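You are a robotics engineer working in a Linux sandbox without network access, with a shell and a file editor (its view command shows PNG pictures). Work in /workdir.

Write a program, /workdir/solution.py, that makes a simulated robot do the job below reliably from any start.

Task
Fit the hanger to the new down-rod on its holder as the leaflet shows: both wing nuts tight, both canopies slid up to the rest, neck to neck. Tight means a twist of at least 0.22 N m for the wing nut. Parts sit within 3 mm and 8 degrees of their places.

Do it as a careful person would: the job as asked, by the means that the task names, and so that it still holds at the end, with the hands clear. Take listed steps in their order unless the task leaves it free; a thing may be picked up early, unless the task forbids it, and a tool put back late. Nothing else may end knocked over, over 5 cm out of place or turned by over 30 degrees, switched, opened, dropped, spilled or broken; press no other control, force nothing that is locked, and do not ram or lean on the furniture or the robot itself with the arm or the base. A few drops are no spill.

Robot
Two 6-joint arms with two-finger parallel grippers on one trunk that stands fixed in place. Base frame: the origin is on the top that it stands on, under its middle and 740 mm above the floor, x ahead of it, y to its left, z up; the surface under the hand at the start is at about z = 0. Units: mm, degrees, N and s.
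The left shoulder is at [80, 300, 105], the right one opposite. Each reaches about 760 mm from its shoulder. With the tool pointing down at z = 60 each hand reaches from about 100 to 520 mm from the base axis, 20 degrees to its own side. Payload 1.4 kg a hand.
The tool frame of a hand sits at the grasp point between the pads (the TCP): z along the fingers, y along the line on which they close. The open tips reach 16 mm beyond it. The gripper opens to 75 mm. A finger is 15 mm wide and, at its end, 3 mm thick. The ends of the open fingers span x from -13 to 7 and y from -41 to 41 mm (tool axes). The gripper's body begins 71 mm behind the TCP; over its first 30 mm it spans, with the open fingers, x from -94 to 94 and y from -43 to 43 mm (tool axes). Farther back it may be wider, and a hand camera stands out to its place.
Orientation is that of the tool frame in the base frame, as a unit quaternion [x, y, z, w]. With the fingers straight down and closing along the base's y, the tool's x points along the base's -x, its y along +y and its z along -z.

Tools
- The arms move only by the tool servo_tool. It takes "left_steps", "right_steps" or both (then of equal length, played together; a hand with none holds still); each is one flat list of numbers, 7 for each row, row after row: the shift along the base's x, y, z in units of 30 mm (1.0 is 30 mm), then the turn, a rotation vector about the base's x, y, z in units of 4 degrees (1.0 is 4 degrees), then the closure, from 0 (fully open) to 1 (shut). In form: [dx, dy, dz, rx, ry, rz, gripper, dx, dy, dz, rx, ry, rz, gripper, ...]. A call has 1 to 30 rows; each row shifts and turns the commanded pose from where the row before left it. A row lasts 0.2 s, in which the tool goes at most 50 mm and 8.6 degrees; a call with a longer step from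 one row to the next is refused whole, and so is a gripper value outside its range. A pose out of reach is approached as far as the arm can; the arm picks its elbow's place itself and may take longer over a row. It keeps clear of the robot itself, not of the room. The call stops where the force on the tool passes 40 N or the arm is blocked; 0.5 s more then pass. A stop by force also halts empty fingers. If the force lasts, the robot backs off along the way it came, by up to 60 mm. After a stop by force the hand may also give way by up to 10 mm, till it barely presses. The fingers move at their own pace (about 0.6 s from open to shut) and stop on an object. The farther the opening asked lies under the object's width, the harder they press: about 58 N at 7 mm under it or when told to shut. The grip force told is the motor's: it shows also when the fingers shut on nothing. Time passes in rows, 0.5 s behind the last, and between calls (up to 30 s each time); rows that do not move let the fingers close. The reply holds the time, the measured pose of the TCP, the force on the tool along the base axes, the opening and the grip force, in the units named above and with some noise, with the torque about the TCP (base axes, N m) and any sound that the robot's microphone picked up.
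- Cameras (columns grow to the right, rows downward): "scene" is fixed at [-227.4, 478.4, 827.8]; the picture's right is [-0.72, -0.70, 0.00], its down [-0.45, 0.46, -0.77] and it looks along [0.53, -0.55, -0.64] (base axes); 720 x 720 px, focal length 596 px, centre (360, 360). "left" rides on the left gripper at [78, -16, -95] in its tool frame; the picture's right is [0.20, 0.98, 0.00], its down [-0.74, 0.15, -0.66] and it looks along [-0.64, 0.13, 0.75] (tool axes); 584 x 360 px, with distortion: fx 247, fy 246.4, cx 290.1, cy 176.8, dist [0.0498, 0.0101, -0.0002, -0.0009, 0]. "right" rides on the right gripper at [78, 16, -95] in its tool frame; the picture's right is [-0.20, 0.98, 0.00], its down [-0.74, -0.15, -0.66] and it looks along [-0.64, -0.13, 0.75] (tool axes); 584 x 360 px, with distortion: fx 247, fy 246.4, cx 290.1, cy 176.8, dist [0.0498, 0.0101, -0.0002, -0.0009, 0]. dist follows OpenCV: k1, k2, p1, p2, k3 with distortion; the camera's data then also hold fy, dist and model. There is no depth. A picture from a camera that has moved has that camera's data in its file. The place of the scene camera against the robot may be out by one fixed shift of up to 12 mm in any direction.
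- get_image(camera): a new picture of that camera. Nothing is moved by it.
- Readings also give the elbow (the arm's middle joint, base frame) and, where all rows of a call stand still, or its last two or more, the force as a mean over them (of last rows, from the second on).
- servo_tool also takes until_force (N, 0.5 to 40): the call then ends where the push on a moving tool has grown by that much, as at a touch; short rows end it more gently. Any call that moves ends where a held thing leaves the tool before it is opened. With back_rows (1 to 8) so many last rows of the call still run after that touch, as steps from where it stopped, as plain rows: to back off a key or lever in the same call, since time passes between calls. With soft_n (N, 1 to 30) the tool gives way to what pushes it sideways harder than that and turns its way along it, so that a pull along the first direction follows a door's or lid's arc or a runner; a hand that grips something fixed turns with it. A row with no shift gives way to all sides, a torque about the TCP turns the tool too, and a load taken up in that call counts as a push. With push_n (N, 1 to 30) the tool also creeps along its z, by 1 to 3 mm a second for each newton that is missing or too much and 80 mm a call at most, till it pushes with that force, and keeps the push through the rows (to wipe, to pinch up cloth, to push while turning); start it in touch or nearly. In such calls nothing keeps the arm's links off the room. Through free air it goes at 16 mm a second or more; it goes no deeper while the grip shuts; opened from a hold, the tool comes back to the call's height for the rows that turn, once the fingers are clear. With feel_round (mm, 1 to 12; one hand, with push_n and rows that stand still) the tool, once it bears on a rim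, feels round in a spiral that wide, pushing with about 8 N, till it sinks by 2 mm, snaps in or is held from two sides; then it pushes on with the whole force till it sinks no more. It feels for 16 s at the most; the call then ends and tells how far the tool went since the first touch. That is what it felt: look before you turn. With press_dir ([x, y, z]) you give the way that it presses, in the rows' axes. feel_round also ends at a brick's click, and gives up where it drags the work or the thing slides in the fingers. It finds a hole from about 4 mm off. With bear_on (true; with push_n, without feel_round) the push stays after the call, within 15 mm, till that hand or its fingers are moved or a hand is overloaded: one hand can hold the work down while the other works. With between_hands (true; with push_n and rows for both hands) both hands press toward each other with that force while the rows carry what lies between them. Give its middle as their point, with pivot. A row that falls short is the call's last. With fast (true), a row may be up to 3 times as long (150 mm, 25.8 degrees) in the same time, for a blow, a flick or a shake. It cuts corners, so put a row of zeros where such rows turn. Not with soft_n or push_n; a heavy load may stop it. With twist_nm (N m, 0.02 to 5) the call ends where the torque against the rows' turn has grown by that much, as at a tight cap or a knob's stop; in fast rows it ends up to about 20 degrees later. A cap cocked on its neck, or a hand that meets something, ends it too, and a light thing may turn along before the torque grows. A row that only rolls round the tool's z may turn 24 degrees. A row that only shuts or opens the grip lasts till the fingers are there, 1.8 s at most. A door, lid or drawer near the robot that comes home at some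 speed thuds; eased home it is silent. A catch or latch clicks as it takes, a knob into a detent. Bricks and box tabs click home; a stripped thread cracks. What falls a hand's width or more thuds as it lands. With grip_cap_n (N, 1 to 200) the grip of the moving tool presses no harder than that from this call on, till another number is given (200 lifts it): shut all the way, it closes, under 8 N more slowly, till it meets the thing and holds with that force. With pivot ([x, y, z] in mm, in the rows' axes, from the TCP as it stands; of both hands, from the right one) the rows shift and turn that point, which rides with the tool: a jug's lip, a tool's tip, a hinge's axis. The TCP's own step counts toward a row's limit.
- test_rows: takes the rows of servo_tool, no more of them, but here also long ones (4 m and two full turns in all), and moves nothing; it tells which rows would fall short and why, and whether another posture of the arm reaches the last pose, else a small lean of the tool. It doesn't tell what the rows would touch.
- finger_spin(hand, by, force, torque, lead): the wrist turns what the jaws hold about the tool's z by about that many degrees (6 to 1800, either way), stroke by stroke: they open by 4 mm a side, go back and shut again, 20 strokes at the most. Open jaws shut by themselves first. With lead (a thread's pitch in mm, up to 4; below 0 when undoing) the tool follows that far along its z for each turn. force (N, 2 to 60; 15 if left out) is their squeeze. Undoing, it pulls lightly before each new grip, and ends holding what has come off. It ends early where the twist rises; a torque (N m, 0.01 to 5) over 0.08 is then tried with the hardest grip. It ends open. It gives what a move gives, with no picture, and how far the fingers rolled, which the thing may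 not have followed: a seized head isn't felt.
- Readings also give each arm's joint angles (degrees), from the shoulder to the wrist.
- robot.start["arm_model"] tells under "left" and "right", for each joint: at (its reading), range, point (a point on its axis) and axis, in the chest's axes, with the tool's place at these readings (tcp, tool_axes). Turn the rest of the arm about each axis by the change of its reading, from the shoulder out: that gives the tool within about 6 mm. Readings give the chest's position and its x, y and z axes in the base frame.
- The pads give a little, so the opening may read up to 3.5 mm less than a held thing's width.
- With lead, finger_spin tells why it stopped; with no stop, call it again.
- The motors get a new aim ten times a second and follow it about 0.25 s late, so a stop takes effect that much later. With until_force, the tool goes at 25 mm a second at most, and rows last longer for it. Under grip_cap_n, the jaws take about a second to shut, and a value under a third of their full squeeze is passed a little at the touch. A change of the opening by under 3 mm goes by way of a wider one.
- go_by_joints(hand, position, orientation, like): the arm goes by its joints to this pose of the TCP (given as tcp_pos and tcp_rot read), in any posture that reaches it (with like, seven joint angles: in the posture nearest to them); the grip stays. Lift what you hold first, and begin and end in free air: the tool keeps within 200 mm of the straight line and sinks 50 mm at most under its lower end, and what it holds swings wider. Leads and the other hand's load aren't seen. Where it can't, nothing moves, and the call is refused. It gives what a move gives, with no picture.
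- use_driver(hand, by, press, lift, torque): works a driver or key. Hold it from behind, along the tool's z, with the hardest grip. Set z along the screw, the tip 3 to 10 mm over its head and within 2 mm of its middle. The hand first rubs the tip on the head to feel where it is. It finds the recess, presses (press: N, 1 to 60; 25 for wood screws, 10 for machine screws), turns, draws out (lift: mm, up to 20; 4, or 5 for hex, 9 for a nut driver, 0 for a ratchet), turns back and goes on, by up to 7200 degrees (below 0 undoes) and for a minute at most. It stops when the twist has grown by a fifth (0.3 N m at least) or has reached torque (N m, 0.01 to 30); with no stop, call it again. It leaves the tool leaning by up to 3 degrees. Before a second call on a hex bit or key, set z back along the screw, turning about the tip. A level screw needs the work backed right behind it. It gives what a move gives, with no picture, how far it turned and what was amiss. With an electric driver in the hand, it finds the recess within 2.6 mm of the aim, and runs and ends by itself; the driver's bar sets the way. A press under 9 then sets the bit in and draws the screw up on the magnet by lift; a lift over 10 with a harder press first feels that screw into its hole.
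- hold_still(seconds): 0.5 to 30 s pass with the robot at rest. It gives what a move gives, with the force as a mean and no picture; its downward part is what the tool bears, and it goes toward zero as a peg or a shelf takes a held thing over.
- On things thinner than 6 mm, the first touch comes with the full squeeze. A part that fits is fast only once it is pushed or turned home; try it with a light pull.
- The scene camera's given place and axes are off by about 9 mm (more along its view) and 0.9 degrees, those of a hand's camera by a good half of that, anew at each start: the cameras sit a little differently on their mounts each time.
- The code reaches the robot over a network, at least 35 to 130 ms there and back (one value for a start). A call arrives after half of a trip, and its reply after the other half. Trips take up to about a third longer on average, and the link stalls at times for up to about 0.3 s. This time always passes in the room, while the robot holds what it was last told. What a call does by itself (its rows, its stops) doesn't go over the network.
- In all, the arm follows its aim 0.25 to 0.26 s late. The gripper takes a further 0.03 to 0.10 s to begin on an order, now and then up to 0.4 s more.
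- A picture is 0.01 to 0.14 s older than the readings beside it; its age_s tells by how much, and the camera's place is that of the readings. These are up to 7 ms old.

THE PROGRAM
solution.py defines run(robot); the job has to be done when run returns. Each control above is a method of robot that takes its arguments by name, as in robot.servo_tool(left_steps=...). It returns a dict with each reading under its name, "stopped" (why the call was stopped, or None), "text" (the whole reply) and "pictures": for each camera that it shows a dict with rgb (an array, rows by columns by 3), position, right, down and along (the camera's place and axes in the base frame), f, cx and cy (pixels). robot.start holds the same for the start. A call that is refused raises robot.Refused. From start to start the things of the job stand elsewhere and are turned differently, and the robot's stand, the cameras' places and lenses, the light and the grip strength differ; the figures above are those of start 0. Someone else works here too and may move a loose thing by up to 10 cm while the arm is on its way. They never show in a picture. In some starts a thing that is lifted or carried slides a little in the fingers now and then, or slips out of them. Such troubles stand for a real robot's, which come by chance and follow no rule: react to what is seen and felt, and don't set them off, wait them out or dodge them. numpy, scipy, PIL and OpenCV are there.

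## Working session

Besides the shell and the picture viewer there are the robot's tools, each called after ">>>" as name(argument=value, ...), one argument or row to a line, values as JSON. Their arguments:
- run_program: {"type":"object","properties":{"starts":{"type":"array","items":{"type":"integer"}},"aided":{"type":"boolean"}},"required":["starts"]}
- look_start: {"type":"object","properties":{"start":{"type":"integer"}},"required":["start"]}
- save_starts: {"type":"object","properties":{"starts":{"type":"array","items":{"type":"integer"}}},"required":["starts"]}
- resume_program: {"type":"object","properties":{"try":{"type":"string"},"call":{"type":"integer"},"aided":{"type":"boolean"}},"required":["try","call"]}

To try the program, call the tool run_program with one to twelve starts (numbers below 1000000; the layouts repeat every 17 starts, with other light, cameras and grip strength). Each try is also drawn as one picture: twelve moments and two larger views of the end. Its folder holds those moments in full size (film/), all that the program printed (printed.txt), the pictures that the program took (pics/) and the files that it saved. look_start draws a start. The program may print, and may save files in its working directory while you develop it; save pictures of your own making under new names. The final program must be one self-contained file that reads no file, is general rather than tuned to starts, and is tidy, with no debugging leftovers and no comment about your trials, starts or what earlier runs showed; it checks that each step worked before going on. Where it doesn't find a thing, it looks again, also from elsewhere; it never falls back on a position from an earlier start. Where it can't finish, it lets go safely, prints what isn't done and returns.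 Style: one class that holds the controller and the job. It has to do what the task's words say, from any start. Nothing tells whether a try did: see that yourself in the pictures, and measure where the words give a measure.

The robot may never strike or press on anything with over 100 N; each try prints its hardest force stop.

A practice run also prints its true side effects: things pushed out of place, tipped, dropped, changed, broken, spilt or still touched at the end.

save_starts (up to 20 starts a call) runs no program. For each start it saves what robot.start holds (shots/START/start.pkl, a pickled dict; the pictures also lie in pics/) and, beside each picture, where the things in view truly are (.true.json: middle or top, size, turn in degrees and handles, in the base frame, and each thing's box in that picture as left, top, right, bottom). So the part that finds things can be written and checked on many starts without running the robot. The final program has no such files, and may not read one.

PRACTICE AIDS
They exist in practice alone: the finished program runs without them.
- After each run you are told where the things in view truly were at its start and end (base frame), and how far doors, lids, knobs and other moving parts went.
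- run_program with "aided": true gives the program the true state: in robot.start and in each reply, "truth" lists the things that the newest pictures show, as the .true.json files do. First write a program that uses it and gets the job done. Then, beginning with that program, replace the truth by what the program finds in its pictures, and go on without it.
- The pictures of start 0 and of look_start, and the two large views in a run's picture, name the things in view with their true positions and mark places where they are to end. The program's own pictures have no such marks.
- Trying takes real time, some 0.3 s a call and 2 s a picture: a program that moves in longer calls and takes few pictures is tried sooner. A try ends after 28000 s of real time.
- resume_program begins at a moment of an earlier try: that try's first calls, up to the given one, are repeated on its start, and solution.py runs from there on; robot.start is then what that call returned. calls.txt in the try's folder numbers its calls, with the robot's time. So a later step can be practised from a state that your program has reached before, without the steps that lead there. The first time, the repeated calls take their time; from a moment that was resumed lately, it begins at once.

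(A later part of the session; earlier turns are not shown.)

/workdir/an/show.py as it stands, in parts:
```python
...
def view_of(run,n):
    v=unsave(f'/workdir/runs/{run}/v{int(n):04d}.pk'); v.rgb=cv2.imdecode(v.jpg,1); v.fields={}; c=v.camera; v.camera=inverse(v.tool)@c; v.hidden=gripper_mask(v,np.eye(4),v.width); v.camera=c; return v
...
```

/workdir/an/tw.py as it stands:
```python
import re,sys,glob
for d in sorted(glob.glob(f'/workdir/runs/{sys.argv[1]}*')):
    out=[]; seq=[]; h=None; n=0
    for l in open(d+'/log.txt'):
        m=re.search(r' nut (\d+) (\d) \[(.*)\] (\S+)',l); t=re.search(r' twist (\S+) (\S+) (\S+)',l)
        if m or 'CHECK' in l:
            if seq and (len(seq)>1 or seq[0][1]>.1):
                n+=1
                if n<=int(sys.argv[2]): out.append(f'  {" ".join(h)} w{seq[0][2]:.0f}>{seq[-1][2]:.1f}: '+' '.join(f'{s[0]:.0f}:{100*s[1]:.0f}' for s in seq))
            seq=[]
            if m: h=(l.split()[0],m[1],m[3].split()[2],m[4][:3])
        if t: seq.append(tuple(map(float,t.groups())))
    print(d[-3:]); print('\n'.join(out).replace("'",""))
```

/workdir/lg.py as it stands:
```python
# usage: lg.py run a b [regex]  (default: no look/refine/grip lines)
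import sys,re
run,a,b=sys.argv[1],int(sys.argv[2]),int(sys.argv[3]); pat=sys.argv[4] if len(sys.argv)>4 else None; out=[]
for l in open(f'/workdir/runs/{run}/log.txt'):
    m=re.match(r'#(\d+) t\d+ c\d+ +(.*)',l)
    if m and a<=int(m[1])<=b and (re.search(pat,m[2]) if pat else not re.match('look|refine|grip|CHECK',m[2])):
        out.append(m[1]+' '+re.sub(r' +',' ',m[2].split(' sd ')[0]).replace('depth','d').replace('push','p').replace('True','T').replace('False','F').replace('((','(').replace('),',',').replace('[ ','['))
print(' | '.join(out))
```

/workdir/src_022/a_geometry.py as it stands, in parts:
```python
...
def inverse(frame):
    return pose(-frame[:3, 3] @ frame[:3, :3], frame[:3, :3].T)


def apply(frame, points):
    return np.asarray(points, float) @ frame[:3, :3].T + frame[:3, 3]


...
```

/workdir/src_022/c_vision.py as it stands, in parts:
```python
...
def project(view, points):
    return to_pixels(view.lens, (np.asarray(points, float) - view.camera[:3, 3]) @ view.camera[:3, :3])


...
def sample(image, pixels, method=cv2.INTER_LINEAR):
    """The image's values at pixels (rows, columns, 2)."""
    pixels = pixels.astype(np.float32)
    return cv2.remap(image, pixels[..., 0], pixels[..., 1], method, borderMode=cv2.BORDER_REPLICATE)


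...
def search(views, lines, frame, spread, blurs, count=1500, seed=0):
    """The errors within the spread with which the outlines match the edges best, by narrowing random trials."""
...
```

View /workdir/tmp/a.png

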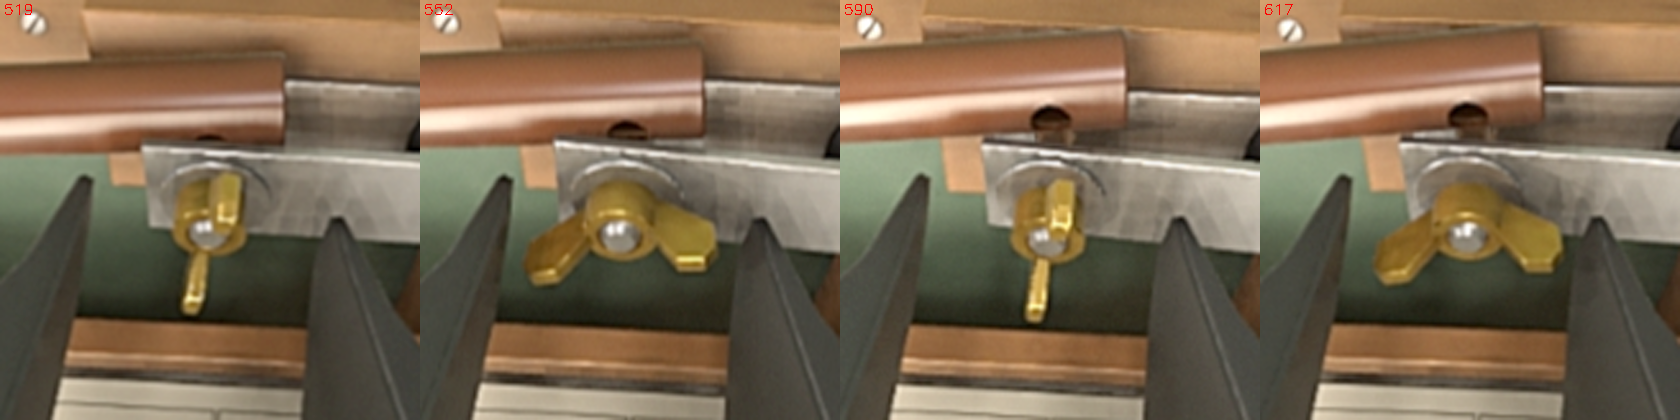

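```bash
cd /workdir; python an/tw.py 022 6 | cut -c1-330
```

```text
511
  #492 22 76.22 91. w38>37.6: 46:19 45:22 42:27 40:33 36:29 34:40 31:41 28:48
  #657 22 76.5 90. w14>13.8: 26:24 24:26 22:22 19:28 16:30 13:34 9:36 6:35 2:29
  #671 23 76.08 94. w38>37.6: 95:34 94:54 93:50
  #683 0 76.3 116 w14>13.2: 119:29 117:31 114:28 110:27 107:24 103:21 99:12 95:11 91:14 89:30 85:25 82:24 79:30 75:31 72:31 69:32 65:32 63:61 60:63
512
  #768 22 76.47 88. w14>13.2: 28:18 27:21 25:28 23:33 20:36 16:32 13:32 9:25 5:21 1:12
  #784 23 76.17 106 w37>37.2: 103:3 103:10 102:35 101:46 100:47
513
  #514 23 76.65 90. w37>37.2: 92:26 91:52 91:51
  #679 22 76.27 87. w38>37.6: 15:23 14:34 12:27 9:38 6:40 3:50
  #691 23 75.91 93. w14>13.3: 96:33 94:24 91:23 88:24 85:38 82:42 78:20 75:38 71:23 67:14 63:16 60:33 58:58 56:78
  #714 0 76.62 89. w37>37.4: 93:34 92:56 92:58
515
  #523 22 77.16 93. w14>13.1: 44:20 43:24 41:28 38:24 35:30 32:39 29:34 26:31 22:24 17:21 14:18 10:14 7:30 4:41 2:43
  #679 22 76.01 88. w14>13.9: 20:24 18:26 16:30 13:28 10:35 6:34 3:30
  #692 23 75.81 99. w37>37.4: 95:37 93:43 91:39 89:49 86:51
  #706 0 76.83 115 w38>37.8: 115:44 114:38 113:50 111:46
516

517
  #577 23 75.97 91. w37>37.3: 91:12 90:33 90:51 89:53
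  #721 22 76.21 86. w14>13.3: 29:13 28:22 25:24 23:26 19:17 15:22 12:18 7:10 4:7
  #736 23 76.12 108 w37>37.3: 106:17 105:40 104:41 103:40 100:42 98:48
  #753 0 75.76 87. w37>37.3: 88:34 87:58 87:53
519
  #480 22 76.28 89. w14>13.7: 22:17 19:14 16:12 13:19 10:13 7:22 3:14
  #493 23 76.13 94. w37>37.3: 96:41 96:46
  #647 22 76.15 90. w14>13.9: 36:17 34:25 32:26 29:24 26:31 23:33 20:34 17:37 14:41 10:43
  #667 0 76.26 95. w37>37.3: 97:61 96:59
520
  #498 22 76.52 90. w14>13.8: 40:6 37:11 34:12 31:10 28:12 25:19 21:12 18:15 14:17 11:13 8:19 4:15 1:12
  #516 23 76.47 89. w38>37.6: 87:12 87:40 86:61 86:59
  #681 22 76.85 89. w14>13.8: 17:16 17:28 15:32 12:29 9:33 6:29 2:24
  #694 23 76.63 101 w37>37.2: 102:26 101:37 99:44 97:43
  #708 0 76.24 86. w37>37.4: 88:38 87:61 87:63
522
  #497 22 76.43 91. w14>13.8: 17:21 15:23 13:24 10:28 7:31 4:34
  #508 23 76.12 93. w38>37.5: 96:37 94:38 92:41 90:42
  #655 23 76.04 91. w37>37.4: 87:19 85:21 83:31 80:29 77:17 75:33 72:37 68:35 66:47 63:50
  #675 0 76.18 87. w38>37.9: 84:8 81:8 78:9 74:8 71:6 67:12 64:2 60:5 57:9 53:8 50:17 49:63 48:64
523
  #572 22 76.54 91. w14>13.1: 34:16 34:21 32:21 29:24 26:34 23:31 20:37 16:23 12:25 8:22 4:10 1:7
  #589 23 76.27 108 w38>37.5: 106:8 106:18 105:38 104:45 102:47
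  #737 22 76.41 91. w37>37.4: 36:19 35:26 33:26 30:29 28:36 24:36 21:46 18:46
  #755 0 76.31 102 w37>37.4: 104:34 103:44 102:46
525
  #557 22 77.66 93. w14>13.3: 43:21 42:27 40:30 37:26 34:34 30:28 27:32 23:25 18:7 15:20 11:21 8:19 4:16 0:12
  #576 23 77.39 107 w38>37.7: 106:18 106:46 105:43
  #737 22 76.74 90. w14>13.0: 70:14 69:15 68:27 65:25 62:30 59:32 56:29 53:36 49:30 45:31 41:22 37:20 33:11 30:19 27:36 25:37 22:41 19:39 16:52 13:56
  #767 0 77.44 108 w38>37.6: 104:-11 104:2 103:25 103:46 103:43
526
  #519 24 76.2 92. w14>12.8: 90:11 89:14 87:22 85:24 82:25 79:25 76:28 72:27 69:26 65:25 61:18 57:15 53:8 50:14 47:25 44:34 41:28 37:33 34:33 31:32 28:30 24:37 21:31 17:34 14:32 11:37 7:39 3:33
  #552 25 75.84 118 w38>37.6: 115:-1 112:1 109:9 106:13 103:15 100:16 97:22 93:21 90:11 85:-1 81:-4 77:-4 73:-1 70:-3 66:-6 63:-5 59:-1 56:2 53:1 49:5 46:8 43:15 40:18 37:21 34:23 30:14 25:-6 21:-8 17:-6 14:-5 10:-3 7:-4 3:2
  #590 26 75.68 96. w14>13.7: 73:16 71:19 68:21 65:20 61:15 57:2 52:-3 48:-9 45:2 41:0 38:-2 35:-2 31:0 28:1 25:0 21:3 18:7 14:9 11:16 8:20 5:18 1:17
  #617 27 75.52 116 w37>37.3: 114:2 111:8 108:12 105:18 103:19 100:25 96:18 92:11 87:-6 83:-5 79:-7 76:0 73:-5 69:2 66:2 62:0 59:0 55:-1 52:5 49:7 46:11 43:17 40:26 36:20 32:10 28:-5 24:-8 20:-8 16:-8 13:-4 9:-5 6:1 2:1
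  #655 28 75.3 92. w14>13.8: 77:18 75:20 72:24 69:22 65:13 61:-9 56:-6 53:-4 50:0 46:-1 42:-5 39:1 36:-1 32:1 29:1 25:5 22:10 19:15 16:17 12:22 9:21 6:16 2:4
  #683 29 75.22 114 w38>37.7: 104:15 102:23 99:24 96:24 93:20 89:4 84:-7 80:-8 76:-6 73:0 69:-4 66:-1 62:0 59:-1 56:3 52:4 49:7 46:16 43:20 40:23 37:24 33:17 29:8 25:-10 21:-9 16:-9 13:-1 10:-3 6:-3 3:-1
```

```bash
cd /workdir/an; python ../lg.py 022_start526 150 400 'PLAN|try|push|down|home|TROUBLE|rod|strap' | cut -c1-3800; ls ../runs/022_start526/v0[23]*.pk | xargs -n1 basename | tr '\n' ' '
```

```text
152 CHECKPOINT the lower strap rss 318 | 152 PLAN strap left 0.78 36.5 F 26.0 [0. 0. 1.] [0. -32. 41.5] 0 | 154 refine strap T 1.0 238 [0.51 -0.05 -0.33 0.04 0. -0.14] [-86.43 -17.15 1.06] | 156 refine strap T 0.98 258 [0.21 -0.09 -0.32 -0.1 -0.04 -0.04] [-86.33 -17.2 0.83] | 166 p 2.5 d 1.23 off 1.25 | 167 p 5.5 d 3.49 off 1.1 | 172 p 2.5 d 2.26 off 1.08 | 173 p 5.5 d 3.85 off 1.03 | 174 try 1 d 3.9 off 0.93 | 175 down 10.5 9.23 1.23 | 176 down 15.5 14.51 0.65 | 177 down 20.5 20.82 0.78 | 178 down 25.5 25.07 1.06 | 179 down 30.5 29.69 0.92 | 180 down 35.5 35.17 0.75 | 181 down 37.5 35.27 0.76 | 182 home 36.5 34.86 0.8 | 185 refine strap T 0.92 227 [0.62 -0.12 -0.03 0.11 -0.02 0.16] [0.57 -32.17 41.48] | 185 PLAN bush left 0.77 33.5 F 13.0 [0. 0. 1.] [0. 0. 52.3] 0 | 200 p 2.5 d 0.89 off 0.98 | 201 p 5.5 d 6.99 off 0.51 | 202 try 0 d 6.74 off 0.42 | 203 down 10.5 8.57 0.63 | 204 down 15.5 13.34 0.3 | 205 down 20.5 20.88 0.47 | 206 down 25.5 26.52 0.24 | 207 down 30.5 30.72 0.46 | 208 down 34.5 33.74 1.19 | 209 home 33.5 33.68 0.81 | 212 CHECKPOINT the rod rss 318 | 212 PLAN rod right 4.01 33.5 F 19.0 [0. 0. 1.] [0. -199.2 52.5] 0 | 216 refine rod T 0.92 130 [-0.68 -1.79 -2.94 -1.17 0.91 -0.49] [-285.78 -376.37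 9.17] | 218 refine rod T 0.92 116 [-0.19 -0.33 -0.98 1.81 -0.25 -0.1 ] [-285.9 -376.63 8.29] | 228 p 2.5 d 3.99 off 0.67 | 229 p 5.5 d 6.93 off 1.15 | 230 try 0 d 7.51 off 1.11 | 231 down 10.5 10.08 0.26 | 232 down 15.5 13.09 1.94 | 233 down 20.5 21.05 2.62 | 234 down 25.5 21.82 2.35 | 237 down 24.32 18.26 4.16 | 240 down 20.76 16.49 3.9 | 243 down 18.99 19.19 3.54 | 246 down 21.49 20.2 0.65 | 247 down 26.49 28.28 0.98 | 248 down 31.49 32.17 2.14 | 249 down 34.5 35.34 1.57 | 250 home 33.5 42.53 5.2 | 253 refine rod T 0.86 106 [-0.58 -0.05 -0.08 -0.47 -0. 4.87] [-0.41 -199.29 52.43] | 253 PLAN reel left 0.98 33.5 F 40.0 [0. 0. 1.] [0. 0. 52.] 0 | 269 p 2.5 d 2.14 off 0.92 | 270 p 5.5 d 6.52 off 0.61 | 271 try 0 d 6.68 off 0.46 | 272 down 10.5 12.49 1.16 | 273 down 15.5 15.3 0.9 | 274 down 20.5 17.62 0.89 | 277 down 20.12 16.35 1.58 | 280 down 18.85 18.14 0.48 | 281 down 23.85 22.8 0.88 | 282 down 28.85 28.71 1.24 | 283 down 33.85 33.42 1.71 | 284 down 34.5 32.93 0.8 | 285 home 33.5 32.69 0.63 | 288 CHECKPOINT the upper strap rss 318 | 288 PLAN strap left 2.31 14.5 F 26.0 [0. 0. 1.] [0. -32. 63.5] 0 | 290 refine strap T 1.0 203 [-0.18 0.08 0.62 -0.24 -0.15 -0.19] [-74.29 -247.57 1.65] | 292 refine strap T 0.98 261 [0.1 -0.35 -0.08 -0.15 -0.04 0. ] [-74.12 -247.69 1.53] | 302 p 2.5 d 2.87 off 0.69 | 303 p 5.5 d 4.81 off 0.66 | 304 try 0 d 5.01 off 0.61 | 305 down 10.5 10.55 0.16 | 306 down 15.5 14.33 0.38 | 307 home 14.5 14.22 0.16 | 310 refine strap T 0.95 199 [0.26 0.1 0.14 0.05 -0.2 -0.04] [0.43 -31.76 63.58] | 310 PLAN washer left 0.64 11.2 F 24.0 [0. 0. 1.] [0. 0. 66.3] 0 | 324 p 2.5 d 2.31 off 0.2 | 325 p 5.5 d 6.54 off 0.44 | 326 try 0 d 6.39 off 0.23 | 327 down 10.5 10.28 0.51 | 328 down 12.2 11.78 0.58 | 329 home 11.2 11.93 0.94 | 334 PLAN washer left 0.64 11.2 F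 24.0 [0. 0. 1.] [0. -64. 66.3] 0 | 338 TROUBLE Missing washer | 348 PLAN washer left 0.64 11.2 F 24.0 [0. 0. 1.] [0. -64. 66.3] 0 | 363 p 2.5 d 3.31 off 1.23 | 364 p 5.5 d 6.61 off 0.34 | 365 try 0 d 6.7 off 0.15 | 366 down 10.5 10.75 0.12 | 367 down 12.2 10.86 0.37 | 368 home 11.2 10.96 0.51 | 373 PLAN wing nut left 1.22 9.2 F 38.6 [0. 0. 1.] [0. -64. 76.] 150 | 387 p 3 d 2.09 off 0.64 | 388 try 0 d 2.29 off 0.83
v0202.pk v0209.pk v0212.pk v0216.pk v0218.pk v0223.pk v0225.pk v0227.pk v0230.pk v0236.pk v0239.pk v0242.pk v0245.pk v0250.pk v0253.pk v0256.pk v0258.pk v0263.pk v0266.pk v0268.pk v0271.pk v0276.pk v0279.pk v0285.pk v0288.pk v0290.pk v0292.pk v0297.pk v0299.pk v0301.pk v0304.pk v0307.pk v0310.pk v0312.pk v0314.pk v0319.pk v0321.pk v0323.pk v0326.pk v0329.pk v0332.pk v0334.pk v0336.pk v0338.pk v0344.pk v0346.pk v0348.pk v0350.pk v0352.pk v0357.pk v0360.pk v0362.pk v0365.pk v0368.pk v0371.pk v0373.pk v0375.pk v0377.pk v0382.pk v0384.pk v0386.pk v0388.pk v0390.pk v0393.pk v0398.pk 
```

```bash
cd /workdir/an; python show.py 022_start526 230 245 250 253 310 371 393 519 both r=50 s=400 c=4; cat show.py | head -50
```

```text
# usage: show.py run n1 n2 ... [r=half size mm] [full]   (overlay of load / nearest thing)
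from common import *
from probe import unsave,origin
def view_of(run,n):
    v=unsave(f'/workdir/runs/{run}/v{int(n):04d}.pk'); v.rgb=cv2.imdecode(v.jpg,1); v.fields={}; c=v.camera; v.camera=inverse(v.tool)@c; v.hidden=gripper_mask(v,np.eye(4),v.width); v.camera=c; return v
def tile(run,n,r=30,size=300,full=False,overlay=True,at=None):
    v=view_of(run,n); v.hidden=None; F=placed(finger_mesh(v.width),v.tool); S=joined(BENCH_MESH,F)
    near=[t for t in v.things if np.linalg.norm(t.frame[:3,3]-v.tool[:3,3])<(400 if full else 100)+t.kind.radius]
    sp=3 if full else 2; P=joined(*[placed(t.kind.mesh,t.frame) for t in near]) if near else None
    L=[outline(v,P,np.eye(4),S,spacing=sp) if P else None,outline(v,F,np.eye(4),P,spacing=sp+1),None,outline(v,BENCH_MESH,np.eye(4),joined(F,P) if P else F,spacing=sp+1)] if overlay else []
    if full: im=draw(v,L,size/584,gamma=.8)
    else: im=zoom(v,np.array(at,float) if at is not None else apply(v.tool,[0,0,18]),r,L,size=size,gamma=.8)
    cv2.putText(im,str(n),(3,14),0,.5,(0,0,255),1); return im
if __name__=='__main__':
    o=dict(a.split('=') for a in sys.argv[1:] if '=' in a); ims=[]; full='full' in sys.argv
    for a in sys.argv[1:]:
        if 'start' in a: run=a
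        elif a.isdigit():
            for ov in ((0,1) if 'both' in sys.argv else (not 'plain' in sys.argv,)): ims.append(tile(run,a,float(o.get('r',30)),int(o.get('s',700 if full else 340)),full,ov,eval(o.get('at','None'))))
    cv2.imwrite('/workdir/tmp/a.png',grid(ims,int(o.get('c',2 if full else 4))))
```

View /workdir/tmp/a.png

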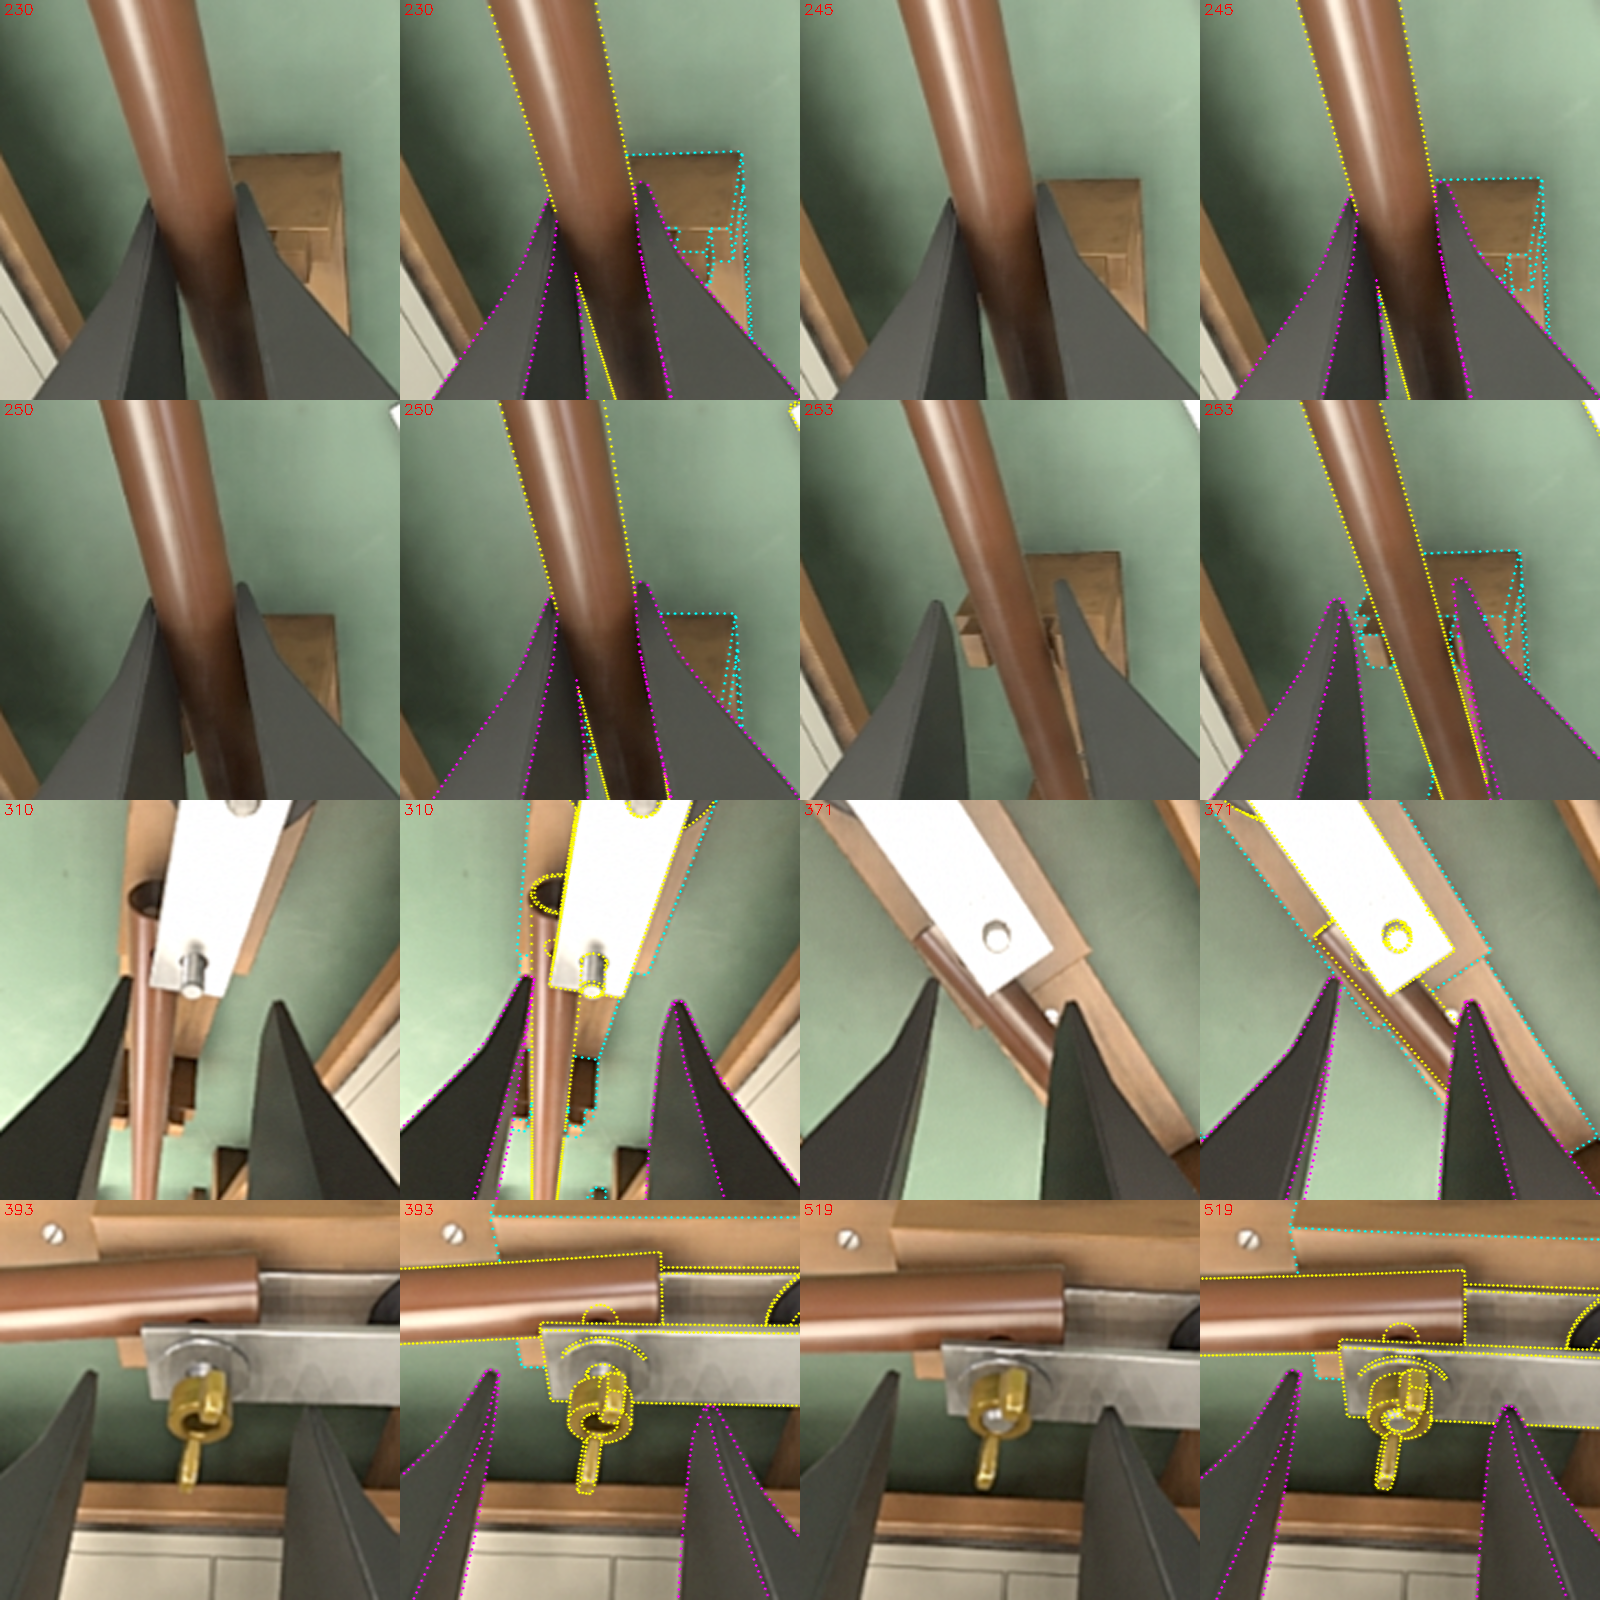

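```bash
cd /workdir/an; python show.py 022_start526 225 230 245 253 full s=760; python ../lg.py 022_start526 212 253 '.' | cut -c1-4500
```

```text
212 look l 1 0.87 319 0.91 | 212 refine bush T 0.99 54 [0.31 0.33 -0.01 -0.02 0.17 0.05] [0.34 0.29 52.29] | 212 refine bolt F 0.58 9 [0.01 -0.01 0. 0.02 -0.02 0. ] [0.17 0.15 55.51] | 212 refine bolt F 0.0 0 [0. 0. 0. 0. 0. 0.] [0.19 -63.92 55.5 ] | 212 CHECKPOINT the rod rss 318 | 212 PLAN rod right 4.01 33.5 F 19.0 [0. 0. 1.] [0. -199.2 52.5] 0 | 216 look r 0 0.71 27 0.96 | 216 refine rod T 0.92 130 [-0.68 -1.79 -2.94 -1.17 0.91 -0.49] [-285.78 -376.37 9.17] | 218 look r 0 0.33 6 0.91 | 218 refine rod T 0.92 116 [-0.19 -0.33 -0.98 1.81 -0.25 -0.1 ] [-285.9 -376.63 8.29] | 223 look r 1 0.97 21 0.93 | 223 grip T [(0.99, 78)] [0.01 -0.39 -1.21 0.08 -0.05 -0.16] | 225 look r 1 0.77 228 1.11 | 225 grip T [(0.79, 78, (0.81, 78)] [0.01 -0.53 1.01 -0.09 0.41 0.32] | 225 refine bolt F 0.0 0 [0. 0. 0. 0. 0. 0.] [0.17 0.15 55.51] | 225 refine bolt F 0.0 0 [0. 0. 0. 0. 0. 0.] [0.19 -63.92 55.5 ] | 227 look r 1 0.73 196 0.91 | 227 grip T [(0.84, 78)] [-0.01 0.37 0.48 -0.02 0.46 -0.18] | 228 p 2.5 d 3.99 off 0.67 | 229 p 5.5 d 6.93 off 1.15 | 230 look r 1 0.75 185 0.81 | 230 grip T [(0.91, 77)] [0. -0.07 0.05 -0.01 0.15 0.04] | 230 try 0 d 7.51 off 1.11 | 231 down 10.5 10.08 0.26 | 232 down 15.5 13.09 1.94 | 233 down 20.5 21.05 2.62 | 234 down 25.5 21.82 2.35 | 236 look r 1 0.74 187 1.02 | 236 grip T [(0.96, 70)] [0.03 -0.44 -2.26 0.16 -2.73 0.5 ] | 237 down 24.32 18.26 4.16 | 239 look r 1 0.71 166 1.0 | 239 grip T [(0.98, 71)] [-0.01 -0.02 -0.88 0.08 -1.14 0.01] | 240 down 20.76 16.49 3.9 | 242 look r 1 0.75 165 0.93 | 242 grip T [(0.98, 71)] [-0.01 -0.05 -0.49 0.05 -0.65 0.05] | 243 down 18.99 19.19 3.54 | 245 look r 1 0.73 163 0.83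 | 245 grip T [(0.99, 71)] [0. -0.01 -0.03 0. 0.01 -0. ] | 246 down 21.49 20.2 0.65 | 247 down 26.49 28.28 0.98 | 248 down 31.49 32.17 2.14 | 249 down 34.5 35.34 1.57 | 250 look r 1 0.73 178 1.03 | 250 grip T [(0.72, 80, (0.93, 66)] [0.05 -0.94 2.35 -0.23 2.72 0.99] | 250 home 33.5 42.53 5.2 | 253 look r 1 0.76 206 1.02 | 253 refine rod T 0.86 106 [-0.58 -0.05 -0.08 -0.47 -0. 4.87] [-0.41 -199.29 52.43] | 253 refine bolt F 0.0 0 [0. 0. 0. 0. 0. 0.] [0.17 0.15 55.51] | 253 refine bolt F 0.0 1 [0.02 -0.01 0. 0. 0.01 -0. ] [0.19 -63.92 55.5 ] | 253 CHECKPOINT the reel rss 318 | 253 PLAN reel left 0.98 33.5 F 40.0 [0. 0. 1.] [0. 0. 52.] 0
```

View /workdir/tmp/a.png

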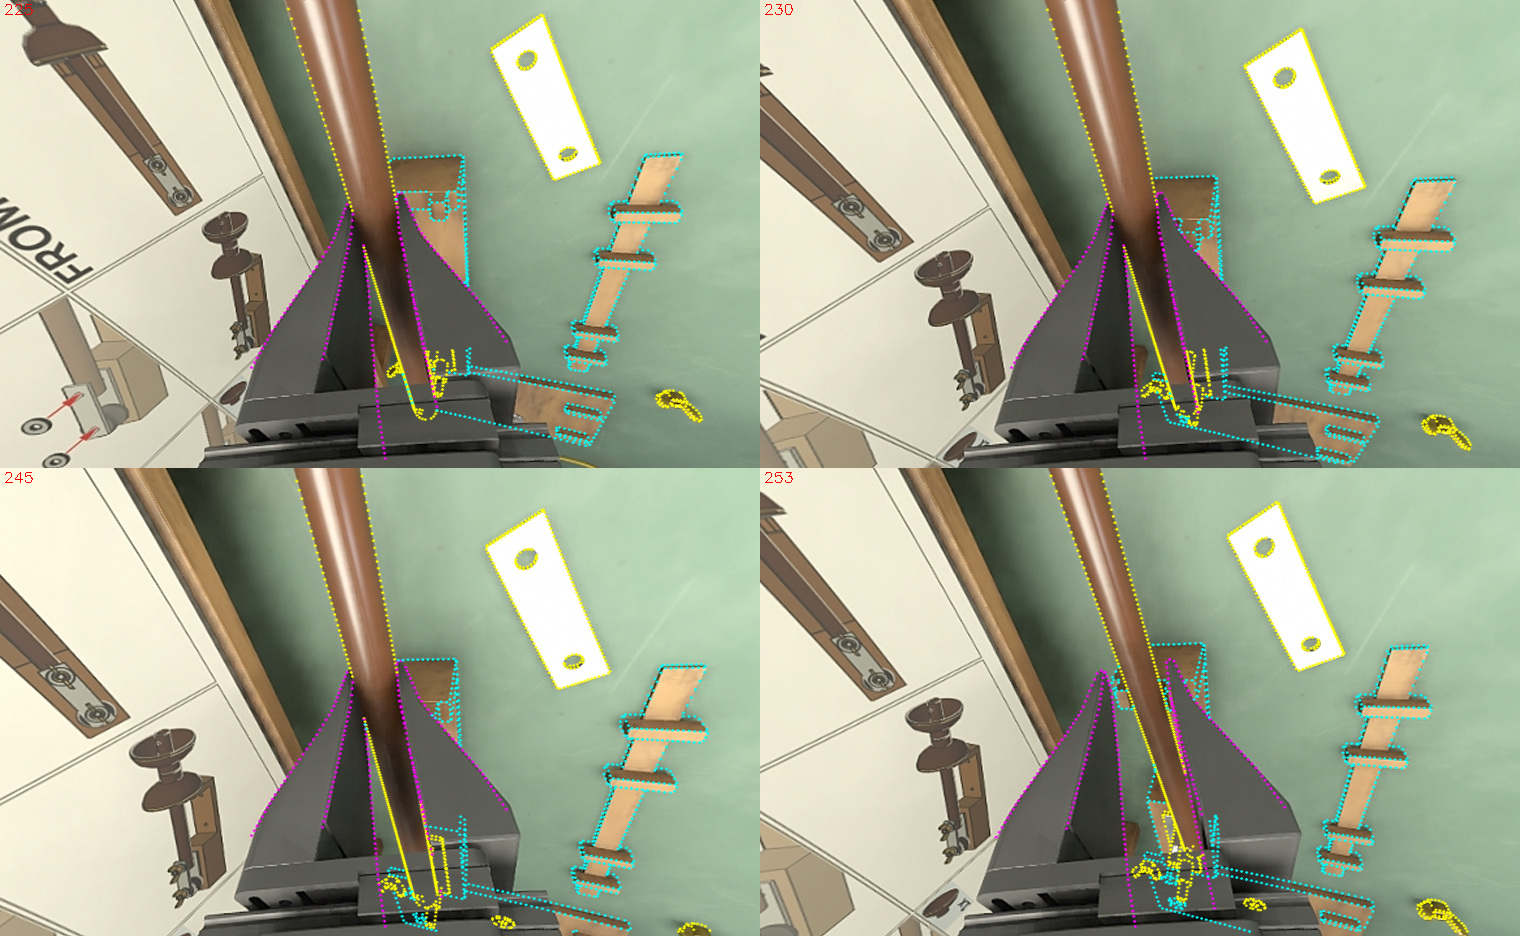

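```bash
cd /workdir/an; cat > t50.py <<'E'
from show import *
import re,glob
for d in sorted(glob.glob('/workdir/runs/02[12]_*')):
    run=d.split('/')[-1]; L=open(d+'/log.txt').read().splitlines()
    for i,l in enumerate(L):
        if 'PLAN rod' in l:
            nx=[x for x in L[i+1:i+200] if re.search(' (push|PLAN|TROUBLE) ',x)][:1]
            s=' '.join(l.split()[3:9])
            if nx and ' push ' in nx[0]:
                n=int(nx[0].split()[0][1:])-1
                v=view_of(run,n); m=np.array([[0,-64,62.]]); px=project(v,m)[0]
                loc=apply(inverse(v.tool),m)[0]
                hid=sample(v.hidden,px[None],cv2.INTER_NEAREST)
                j=[k for k in range(i,len(L)) if ' home ' in L[k]][0]
                print(run,s,'hole in tool',loc.round(),'px',px.round(),'hidden',hid,'tries',sum(' try ' in x or ' push 2.5' in x for x in L[i:j]),'downs',sum(' down ' in x for x in L[i:j]),L[j].split('home')[1],[x.split('rod')[1][:70] for x in L[j:j+4] if 'refine rod' in x])
            else: print(run,s)
E
python t50.py
```

```text
021_start340 PLAN rod right 0.31 33.5 False hole in tool [51. -4. 57.] px [261.  41.] hidden [[0]] tries 5 downs 8  33.5 31.89 0.63 [' True 0.52 77 [ 1.46  0.   -0.22 -1.38 -1.22  0.49] [   0.21 -199.23  ']
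021_start341 PLAN rod left 0.42 33.5 False hole in tool [65. -2. 30.] px [317.  11.] hidden [[0]] tries 2 downs 9  33.5 32.25 1.04 [' True 0.83 83 [ 0.5   0.43  0.16  0.25 -0.1   0.05] [   0.81 -199.06  ']
021_start344 PLAN rod left 2.94 33.5 False hole in tool [63. -1. 15.] px [331.  12.] hidden [[0]] tries 4 downs 7  33.5 31.87 0.55 [' True 0.76 73 [ 0.7   0.16  0.29  0.34 -0.13  0.34] [   0.7  -199.13  ']
021_start348 PLAN rod left 0.82 33.5 False hole in tool [ 57. -14.  52.] px [285.  31.] hidden [[0]] tries 12 downs 6  33.5 32.01 0.82 [' True 0.69 85 [ 0.54 -0.17  0.3   0.07 -0.08  0.05] [   0.68 -199.32  ']
021_start351 PLAN rod right 1.42 33.5 False hole in tool [48. -3. 65.] px [267.  42.] hidden [[0]] tries 5 downs 8  33.5 33.13 0.81 [' True 0.65 97 [-0.14  0.29 -0.05 -0.4  -0.03 -0.22] [  -0.1  -199.04  ']
021_start353 PLAN rod left 1.66 33.5 False hole in tool [67. -2. 18.] px [314.  -7.] hidden [[0]] tries 4 downs 8  33.5 31.73 0.39 [' True 0.87 118 [ 0.42 -0.03  0.07  0.32  0.02  0.32] [   0.69 -199.33 ']
022_start511 PLAN rod left 0.74 33.5 False hole in tool [65.  0. 31.] px [322.  53.] hidden [[0]] tries 2 downs 7  33.5 33.34 0.64 [' True 0.89 87 [ 0.17 -0.2  -0.01 -0.14  0.1  -0.2 ] [   0.32 -199.46  ']
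022_start512 PLAN rod right 0.35 33.5 False hole in tool [54. -3. 56.] px [263.  43.] hidden [[0]] tries 3 downs 6  33.5 33.85 0.34 [' True 0.87 130 [ 0.61  0.21 -0.22 -0.26  0.02  0.23] [   0.39 -199.26 ']
022_start513 PLAN rod left 4.04 33.5 False hole in tool [63. -1.  2.] px [341.  31.] hidden [[0]] tries 2 downs 6  33.5 32.88 0.27 [' True 0.87 60 [-0.04 -0.09  0.14  0.08  0.11  0.01] [  -0.05 -199.35  ']
022_start515 PLAN rod left 2.16 33.5 False hole in tool [63.  3.  8.] px [337.  -9.] hidden [[0]] tries 5 downs 6  33.5 32.87 0.59 [' True 0.88 114 [-0.67  0.53  0.27  0.13  0.26 -0.07] [  -0.63 -198.77 ']
022_start517 PLAN rod right 0.85 33.5 False hole in tool [64. -1. 22.] px [262.   9.] hidden [[0]] tries 2 downs 6  33.5 34.1 0.82 [' True 0.96 126 [-0.13 -0.02  0.19 -0.14 -0.11  0.12] [   0.06 -199.18 ']
022_start519 PLAN rod left 2.45 33.5 False hole in tool [-101.   -1.   25.] px [264. 239.] hidden [[1]] tries 2 downs 17  33.5 31.85 0.51 [' True 0.85 137 [ 0.14  0.32  0.13 -0.02 -0.02  0.06] [   0.22 -198.88 ']
022_start520 PLAN rod right 0.49 33.5 False hole in tool [60. -2. 37.] px [255.  40.] hidden [[0]] tries 2 downs 6  33.5 33.12 0.47 [' True 0.77 109 [ 0.45 -0.39 -0.16 -0.41 -0.13  0.01] [   0.42 -199.55 ']
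022_start522 PLAN rod right 2.77 33.5 False hole in tool [-59.   5.  39.] px [311. 191.] hidden [[1]] tries 2 downs 7  33.5 33.57 0.19 [' True 0.87 112 [ 0.5  -0.06  0.26 -0.27  0.03  0.33] [   0.45 -199.24 ']
022_start523 PLAN rod left 1.72 33.5 False hole in tool [63.  2.  9.] px [328.  13.] hidden [[0]] tries 2 downs 8  33.5 34.63 1.28 [' True 0.91 81 [0.72 0.01 0.01 0.19 0.1  0.02] [   0.53 -199.35   52.5 ']
022_start525 PLAN rod right 0.64 33.5 False hole in tool [46.  0. 62.] px [268.  40.] hidden [[0]] tries 2 downs 6  33.5 33.8 0.54 [' True 0.74 87 [ 0.08  0.43 -0.04 -0.08 -0.01  0.17] [  -0.01 -198.97  ']
022_start526 PLAN rod right 4.01 33.5 False hole in tool [-193.    6.   35.] px [329. 283.] hidden [[1]] tries 2 downs 11  33.5 42.53 5.2 [' True 0.86 106 [-0.58 -0.05 -0.08 -0.47 -0.    4.87] [  -0.41 -199.29 ']
```

```bash
cd /workdir; python lg.py 022_start512 0 2000 'PLAN|TROUBLE|landed|rim|found|doubt' | cut -c1-5000
```

```text
83 found canopy [142.48 -536.01 26.38] 0.69 F | 83 found canopy [-51.12 -285.61 26.4 ] 0.76 F | 83 doubtful rod [-105.94 -464.3 9.65] 0.99 0.74 F | 91 found rod [-105.78 -464.38 7.93] 0.95 T | 91 doubtful strap [-150.92 -11.31 14.18] 0.96 0.63 T | 95 found strap [-150.48 -11.44 13.75] 0.99 T | 95 doubtful strap [-157.09 -153.21 9.56] 0.74 0.54 T | 99 found strap [-156.58 -153.11 8.62] 0.74 T | 99 found reel [-55.29 -48.33 8.6 ] 0.81 F | 99 found washer [-57. 204.61 8.82] 0.96 F | 99 doubtful washer [-127.04 134.47 13.56] 0.94 0.51 T | 104 found washer [-126.69 134.27 12.92] 0.92 T | 104 found bolt [-2.95 269.21 21.02] 0.65 F | 104 found bolt [-73.05 -202.96 21.02] 0.81 F | 104 found wing nut [-36.95 66.41 6.31] 0.86 F | 104 found wing nut [-250.74 -9.4 8.93] 0.85 F | 104 found bush [19.45 41.08 9.09] 0.84 F | 104 PLAN bolt right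 0.63 5.5 F 7.8 [0. 0. 1.] [0. 0. 55.5] 0 | 128 PLAN bolt left 5.33 5.5 F 7.8 [0. 0. 1.] [0. -64. 55.5] 0 | 222 TROUBLE Trouble the bolt does not go onto its place | 231 PLAN bolt right 0.58 5.5 F 7.8 [0. 0. 1.] [0. -64. 55.5] 0 | 285 PLAN strap right 0.88 36.5 F 26.0 [0. 0. 1.] [0. -32. 41.5] 0 | 312 PLAN bush right 3.22 33.5 F 13.0 [0. 0. 1.] [0. 0. 52.3] 0 | 339 PLAN canopy right 0.37 0.0 F 3.0 [0. 0. 1.] [-280. -560. 26.07] 0 | 355 PLAN rod right 0.35 33.5 F 19.0 [0. 0. 1.] [0. -199.2 52.5] 0 | 386 PLAN reel right 1.07 33.5 F 40.0 [0. 0. 1.] [0. 0. 52.] 0 | 413 PLAN shove strap right -2.35 [-1. -0. 0.] | 431 found strap [-164.8 -153.96 1.39] 0.99 F | 431 PLAN strap right 1.46 14.5 F 26.0 [0. 0. 1.] [0. -32. 63.5] 0 | 454 PLAN washer right 0.95 11.2 F 24.0 [0. 0. 1.] [0. 0. 66.3] 0 | 462 TROUBLE Missing washer | 473 found washer [-40.18 202.55 8.82] 0.99 F | 473 PLAN washer right 1.21 11.2 F 24.0 [0. 0. 1.] [0. 0. 66.3] 0 | 484 TROUBLE Trouble the washer has slipped | 494 PLAN washer right 0.77 11.2 F 24.0 [0. 0. 1.] [0. 0. 66.3] 0 | 503 TROUBLE Trouble the washer has slipped | 512 PLAN washer right 0.76 11.2 F 24.0 [0. 0. 1.] [0. 0. 66.3] 0 | 521 TROUBLE Trouble the washer has slipped | 530 PLAN washer right 0.76 11.2 F 24.0 [0. 0. 1.] [0. 0. 66.3] 0 | 539 TROUBLE Trouble the washer has slipped | 548 PLAN washer right 0.75 11.2 F 24.0 [0. 0. 1.] [0. 0. 66.3] 0 | 559 TROUBLE Trouble the washer has slipped | 568 PLAN washer right 0.76 11.2 F 24.0 [0. 0. 1.] [0. 0. 66.3] 0 | 577 TROUBLE Trouble the washer has slipped | 586 PLAN washer right 0.75 11.2 F 24.0 [0. 0. 1.] [0. 0. 66.3] 0 | 610 washer rim 0.61 52.16 | 610 PLAN washer right 3.85 11.2 F 24.0 [0. 0. 1.] [0. -64. 66.3] 0 | 633 washer rim 0.2 50.58 | 633 PLAN wing nut right 1.47 9.2 F 38.6 [0. 0. 1.] [0. -64. 76.]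 150 | 794 PLAN wing nut right 16.75 0.0 T 38.6 [-0.34 0. 0.94] [-260. 60. 10.34] 0 | 810 PLAN wing nut left 4.29 0.0 T 38.6 [0. 0. 1.] [-300. 0. 12.22] 0 | 821 TROUBLE Trouble the arm was stopped on its way
```

```bash
cd /workdir; python lg.py 022_start512 454 525 '.' | cut -c1-5000; cd an; python show.py 022_start512 460 462 479 481 484 498 500 503 both r=28 s=300 c=6 || ls ../runs/022_start512/v04[5-9]*.pk ../runs/022_start512/v05[0-2]*.pk | xargs -n1 basename | tr '\n' ' '
```

```text
454 look r 1 0.87 307 0.85 | 454 refine strap T 0.87 212 [-0.17 0.23 0.23 0.02 0.1 -0. ] [-0.22 -31.85 63.63] | 454 refine bolt F 0.67 7 [0.04 0.03 0. -0.03 0.06 -0. ] [-0.11 0.06 55.56] | 454 refine bolt T 0.81 15 [0.23 -0.18 0.04 0.26 0.29 0.01] [0.1 -64.21 55.51] | 454 CHECKPOINT the outer washer rss 331 | 454 PLAN washer right 0.95 11.2 F 24.0 [0. 0. 1.] [0. 0. 66.3] 0 | 457 look r 1 0.91 238 1.42 | 457 refine washer T 1.0 98 [0.01 -0.35 0.13 0.03 0. -0.12] [-57. 204.27 8.92] | 459 look r 1 0.87 231 1.44 | 459 refine washer T 1.0 112 [-0.22 0.06 0.12 0.04 0.02 -0.3 ] [-57.07 204.29 9.02] | 462 TROUBLE Missing washer | 462 CHECKPOINT the outer washer rss 331 | 469 look l 1 0.84 332 1.33 | 471 look l 1 0.84 198 1.03 | 473 look l 1 0.88 233 1.42 | 473 found washer [-40.18 202.55 8.82] 0.99 F | 473 PLAN washer right 1.21 11.2 F 24.0 [0. 0. 1.] [0. 0. 66.3] 0 | 477 look r 1 0.92 231 1.44 | 477 refine washer T 1.0 96 [-0.49 0.46 0.07 0.01 0. 0.11] [-40.66 202.99 8.88] | 479 look r 1 0.8 238 1.46 | 479 refine washer T 1.0 111 [-1.29 0.1 0.22 -0. 0.04 -0.01] [-41.38 202.98 9.09] | 484 look r 1 0.88 248 1.34 | 484 grip F [(0.04, 80, (0.98, 83, (0.98, 84)] [0. 0. 0. 0. 0. 0.] | 484 TROUBLE Trouble the washer has slipped | 484 CHECKPOINT the outer washer rss 331 | 486 look r 1 0.89 249 0.83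 | 486 grip F [(0.05, 79, (0.97, 83, (0.97, 85)] [0. 0. 0. 0. 0. 0.] | 490 look r 1 0.49 205 1.92 | 490 grip F [(0.03, 77, (1.0, 86, (1.0, 93)] [0. 0. 0. 0. 0. 0.] | 494 look r 1 0.61 259 1.43 | 494 refine washer T 1.0 95 [-5.33 4.12 0.2 -0.19 0.36 -0.22] [-265.17 124. 0.88] | 494 PLAN washer right 0.77 11.2 F 24.0 [0. 0. 1.] [0. 0. 66.3] 0 | 496 look r 1 0.64 184 1.07 | 496 refine washer T 1.0 98 [0.16 -0.15 0.13 -0.45 -0.35 -0.03] [-265.09 123.92 0.93] | 498 look r 1 0.54 165 1.24 | 498 refine washer T 1.0 105 [0.24 -0.12 0.1 -0.11 -0.31 0.1 ] [-265.03 123.85 0.99] | 503 look r 1 0.59 158 1.12 | 503 grip F [(0.03, 62, (0.91, 67, (0.92, 84)] [0. 0. 0. 0. 0. 0.] | 503 TROUBLE Trouble the washer has slipped | 503 CHECKPOINT the outer washer rss 331 | 505 look r 1 0.6 162 0.73 | 505 grip F [(0.04, 60, (0.87, 66, (0.9, 85)] [0. 0. 0. 0. 0. 0.] | 508 look r 1 0.57 237 1.64 | 508 grip F [(0.05, 61, (0.94, 68, (0.96, 77)] [0. 0. 0. 0. 0. 0.] | 512 look r 1 0.59 226 1.23 | 512 refine washer T 1.0 97 [-4.32 4.85 0.15 -0.58 -0.06 -0.18] [-264.19 124.72 0.86] | 512 PLAN washer right 0.76 11.2 F 24.0 [0. 0. 1.] [0. 0. 66.3] 0 | 514 look r 1 0.57 228 0.95 | 514 refine washer T 1.0 100 [-0.03 0.28 0.11 -0.44 -0.1 0.14] [-264.21 124.89 0.91] | 516 look r 1 0.51 199 1.53 | 516 refine washer T 1.0 106 [0.5 0.26 0.02 -0.24 -0.15 0. ] [-264. 125.06 0.93] | 521 look r 1 0.57 236 1.32 | 521 grip F [(0.05, 61, (0.93, 67, (0.94, 80)] [0. 0. 0. 0. 0. 0.] | 521 TROUBLE Trouble the washer has slipped | 521 CHECKPOINT the outer washer rss 331 | 523 look r 1 0.57 234 0.74 | 523 grip F [(0.04, 61, (0.91, 73, (0.92, 80)] [0. 0. 0. 0. 0. 0.]
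v0451.pk v0454.pk v0457.pk v0459.pk v0469.pk v0471.pk v0473.pk v0477.pk v0479.pk v0484.pk v0486.pk v0490.pk v0494.pk v0496.pk v0498.pk v0503.pk v0505.pk v0508.pk v0512.pk v0514.pk v0516.pk v0521.pk v0523.pk v0526.pk Traceback (most recent call last):
  File "/workdir/an/show.py", line 19, in <module>
    for ov in ((0,1) if 'both' in sys.argv else (not 'plain' in sys.argv,)): ims.append(tile(run,a,float(o.get('r',30)),int(o.get('s',700 if full else 340)),full,ov,eval(o.get('at','None'))))
                                                                                        ~~~~^^^^^^^^^^^^^^^^^^^^^^^^^^^^^^^^^^^^^^^^^^^^^^^^^^^^^^^^^^^^^^^^^^^^^^^^^^^^^^^^^^^^^^^^^^^^^^^^^^
  File "/workdir/an/show.py", line 7, in tile
    v=view_of(run,n); v.hidden=None; F=placed(finger_mesh(v.width),v.tool); S=joined(BENCH_MESH,F)
  File "/workdir/an/show.py", line 5, in view_of
    v=unsave(f'/workdir/runs/{run}/v{int(n):04d}.pk'); v.rgb=cv2.imdecode(v.jpg,1); v.fields={}; c=v.camera; v.camera=inverse(v.tool)@c; v.hidden=gripper_mask(v,np.eye(4),v.width); v.camera=c; return v
  File "/workdir/probe.py", line 41, in unsave
    with open(f,'rb') as h: return Unpk(h).load()
         ~~~~^^^^^^^^
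FileNotFoundError: [Errno 2] No such file or directory: '/workdir/runs/022_start512/v0460.pk'
```

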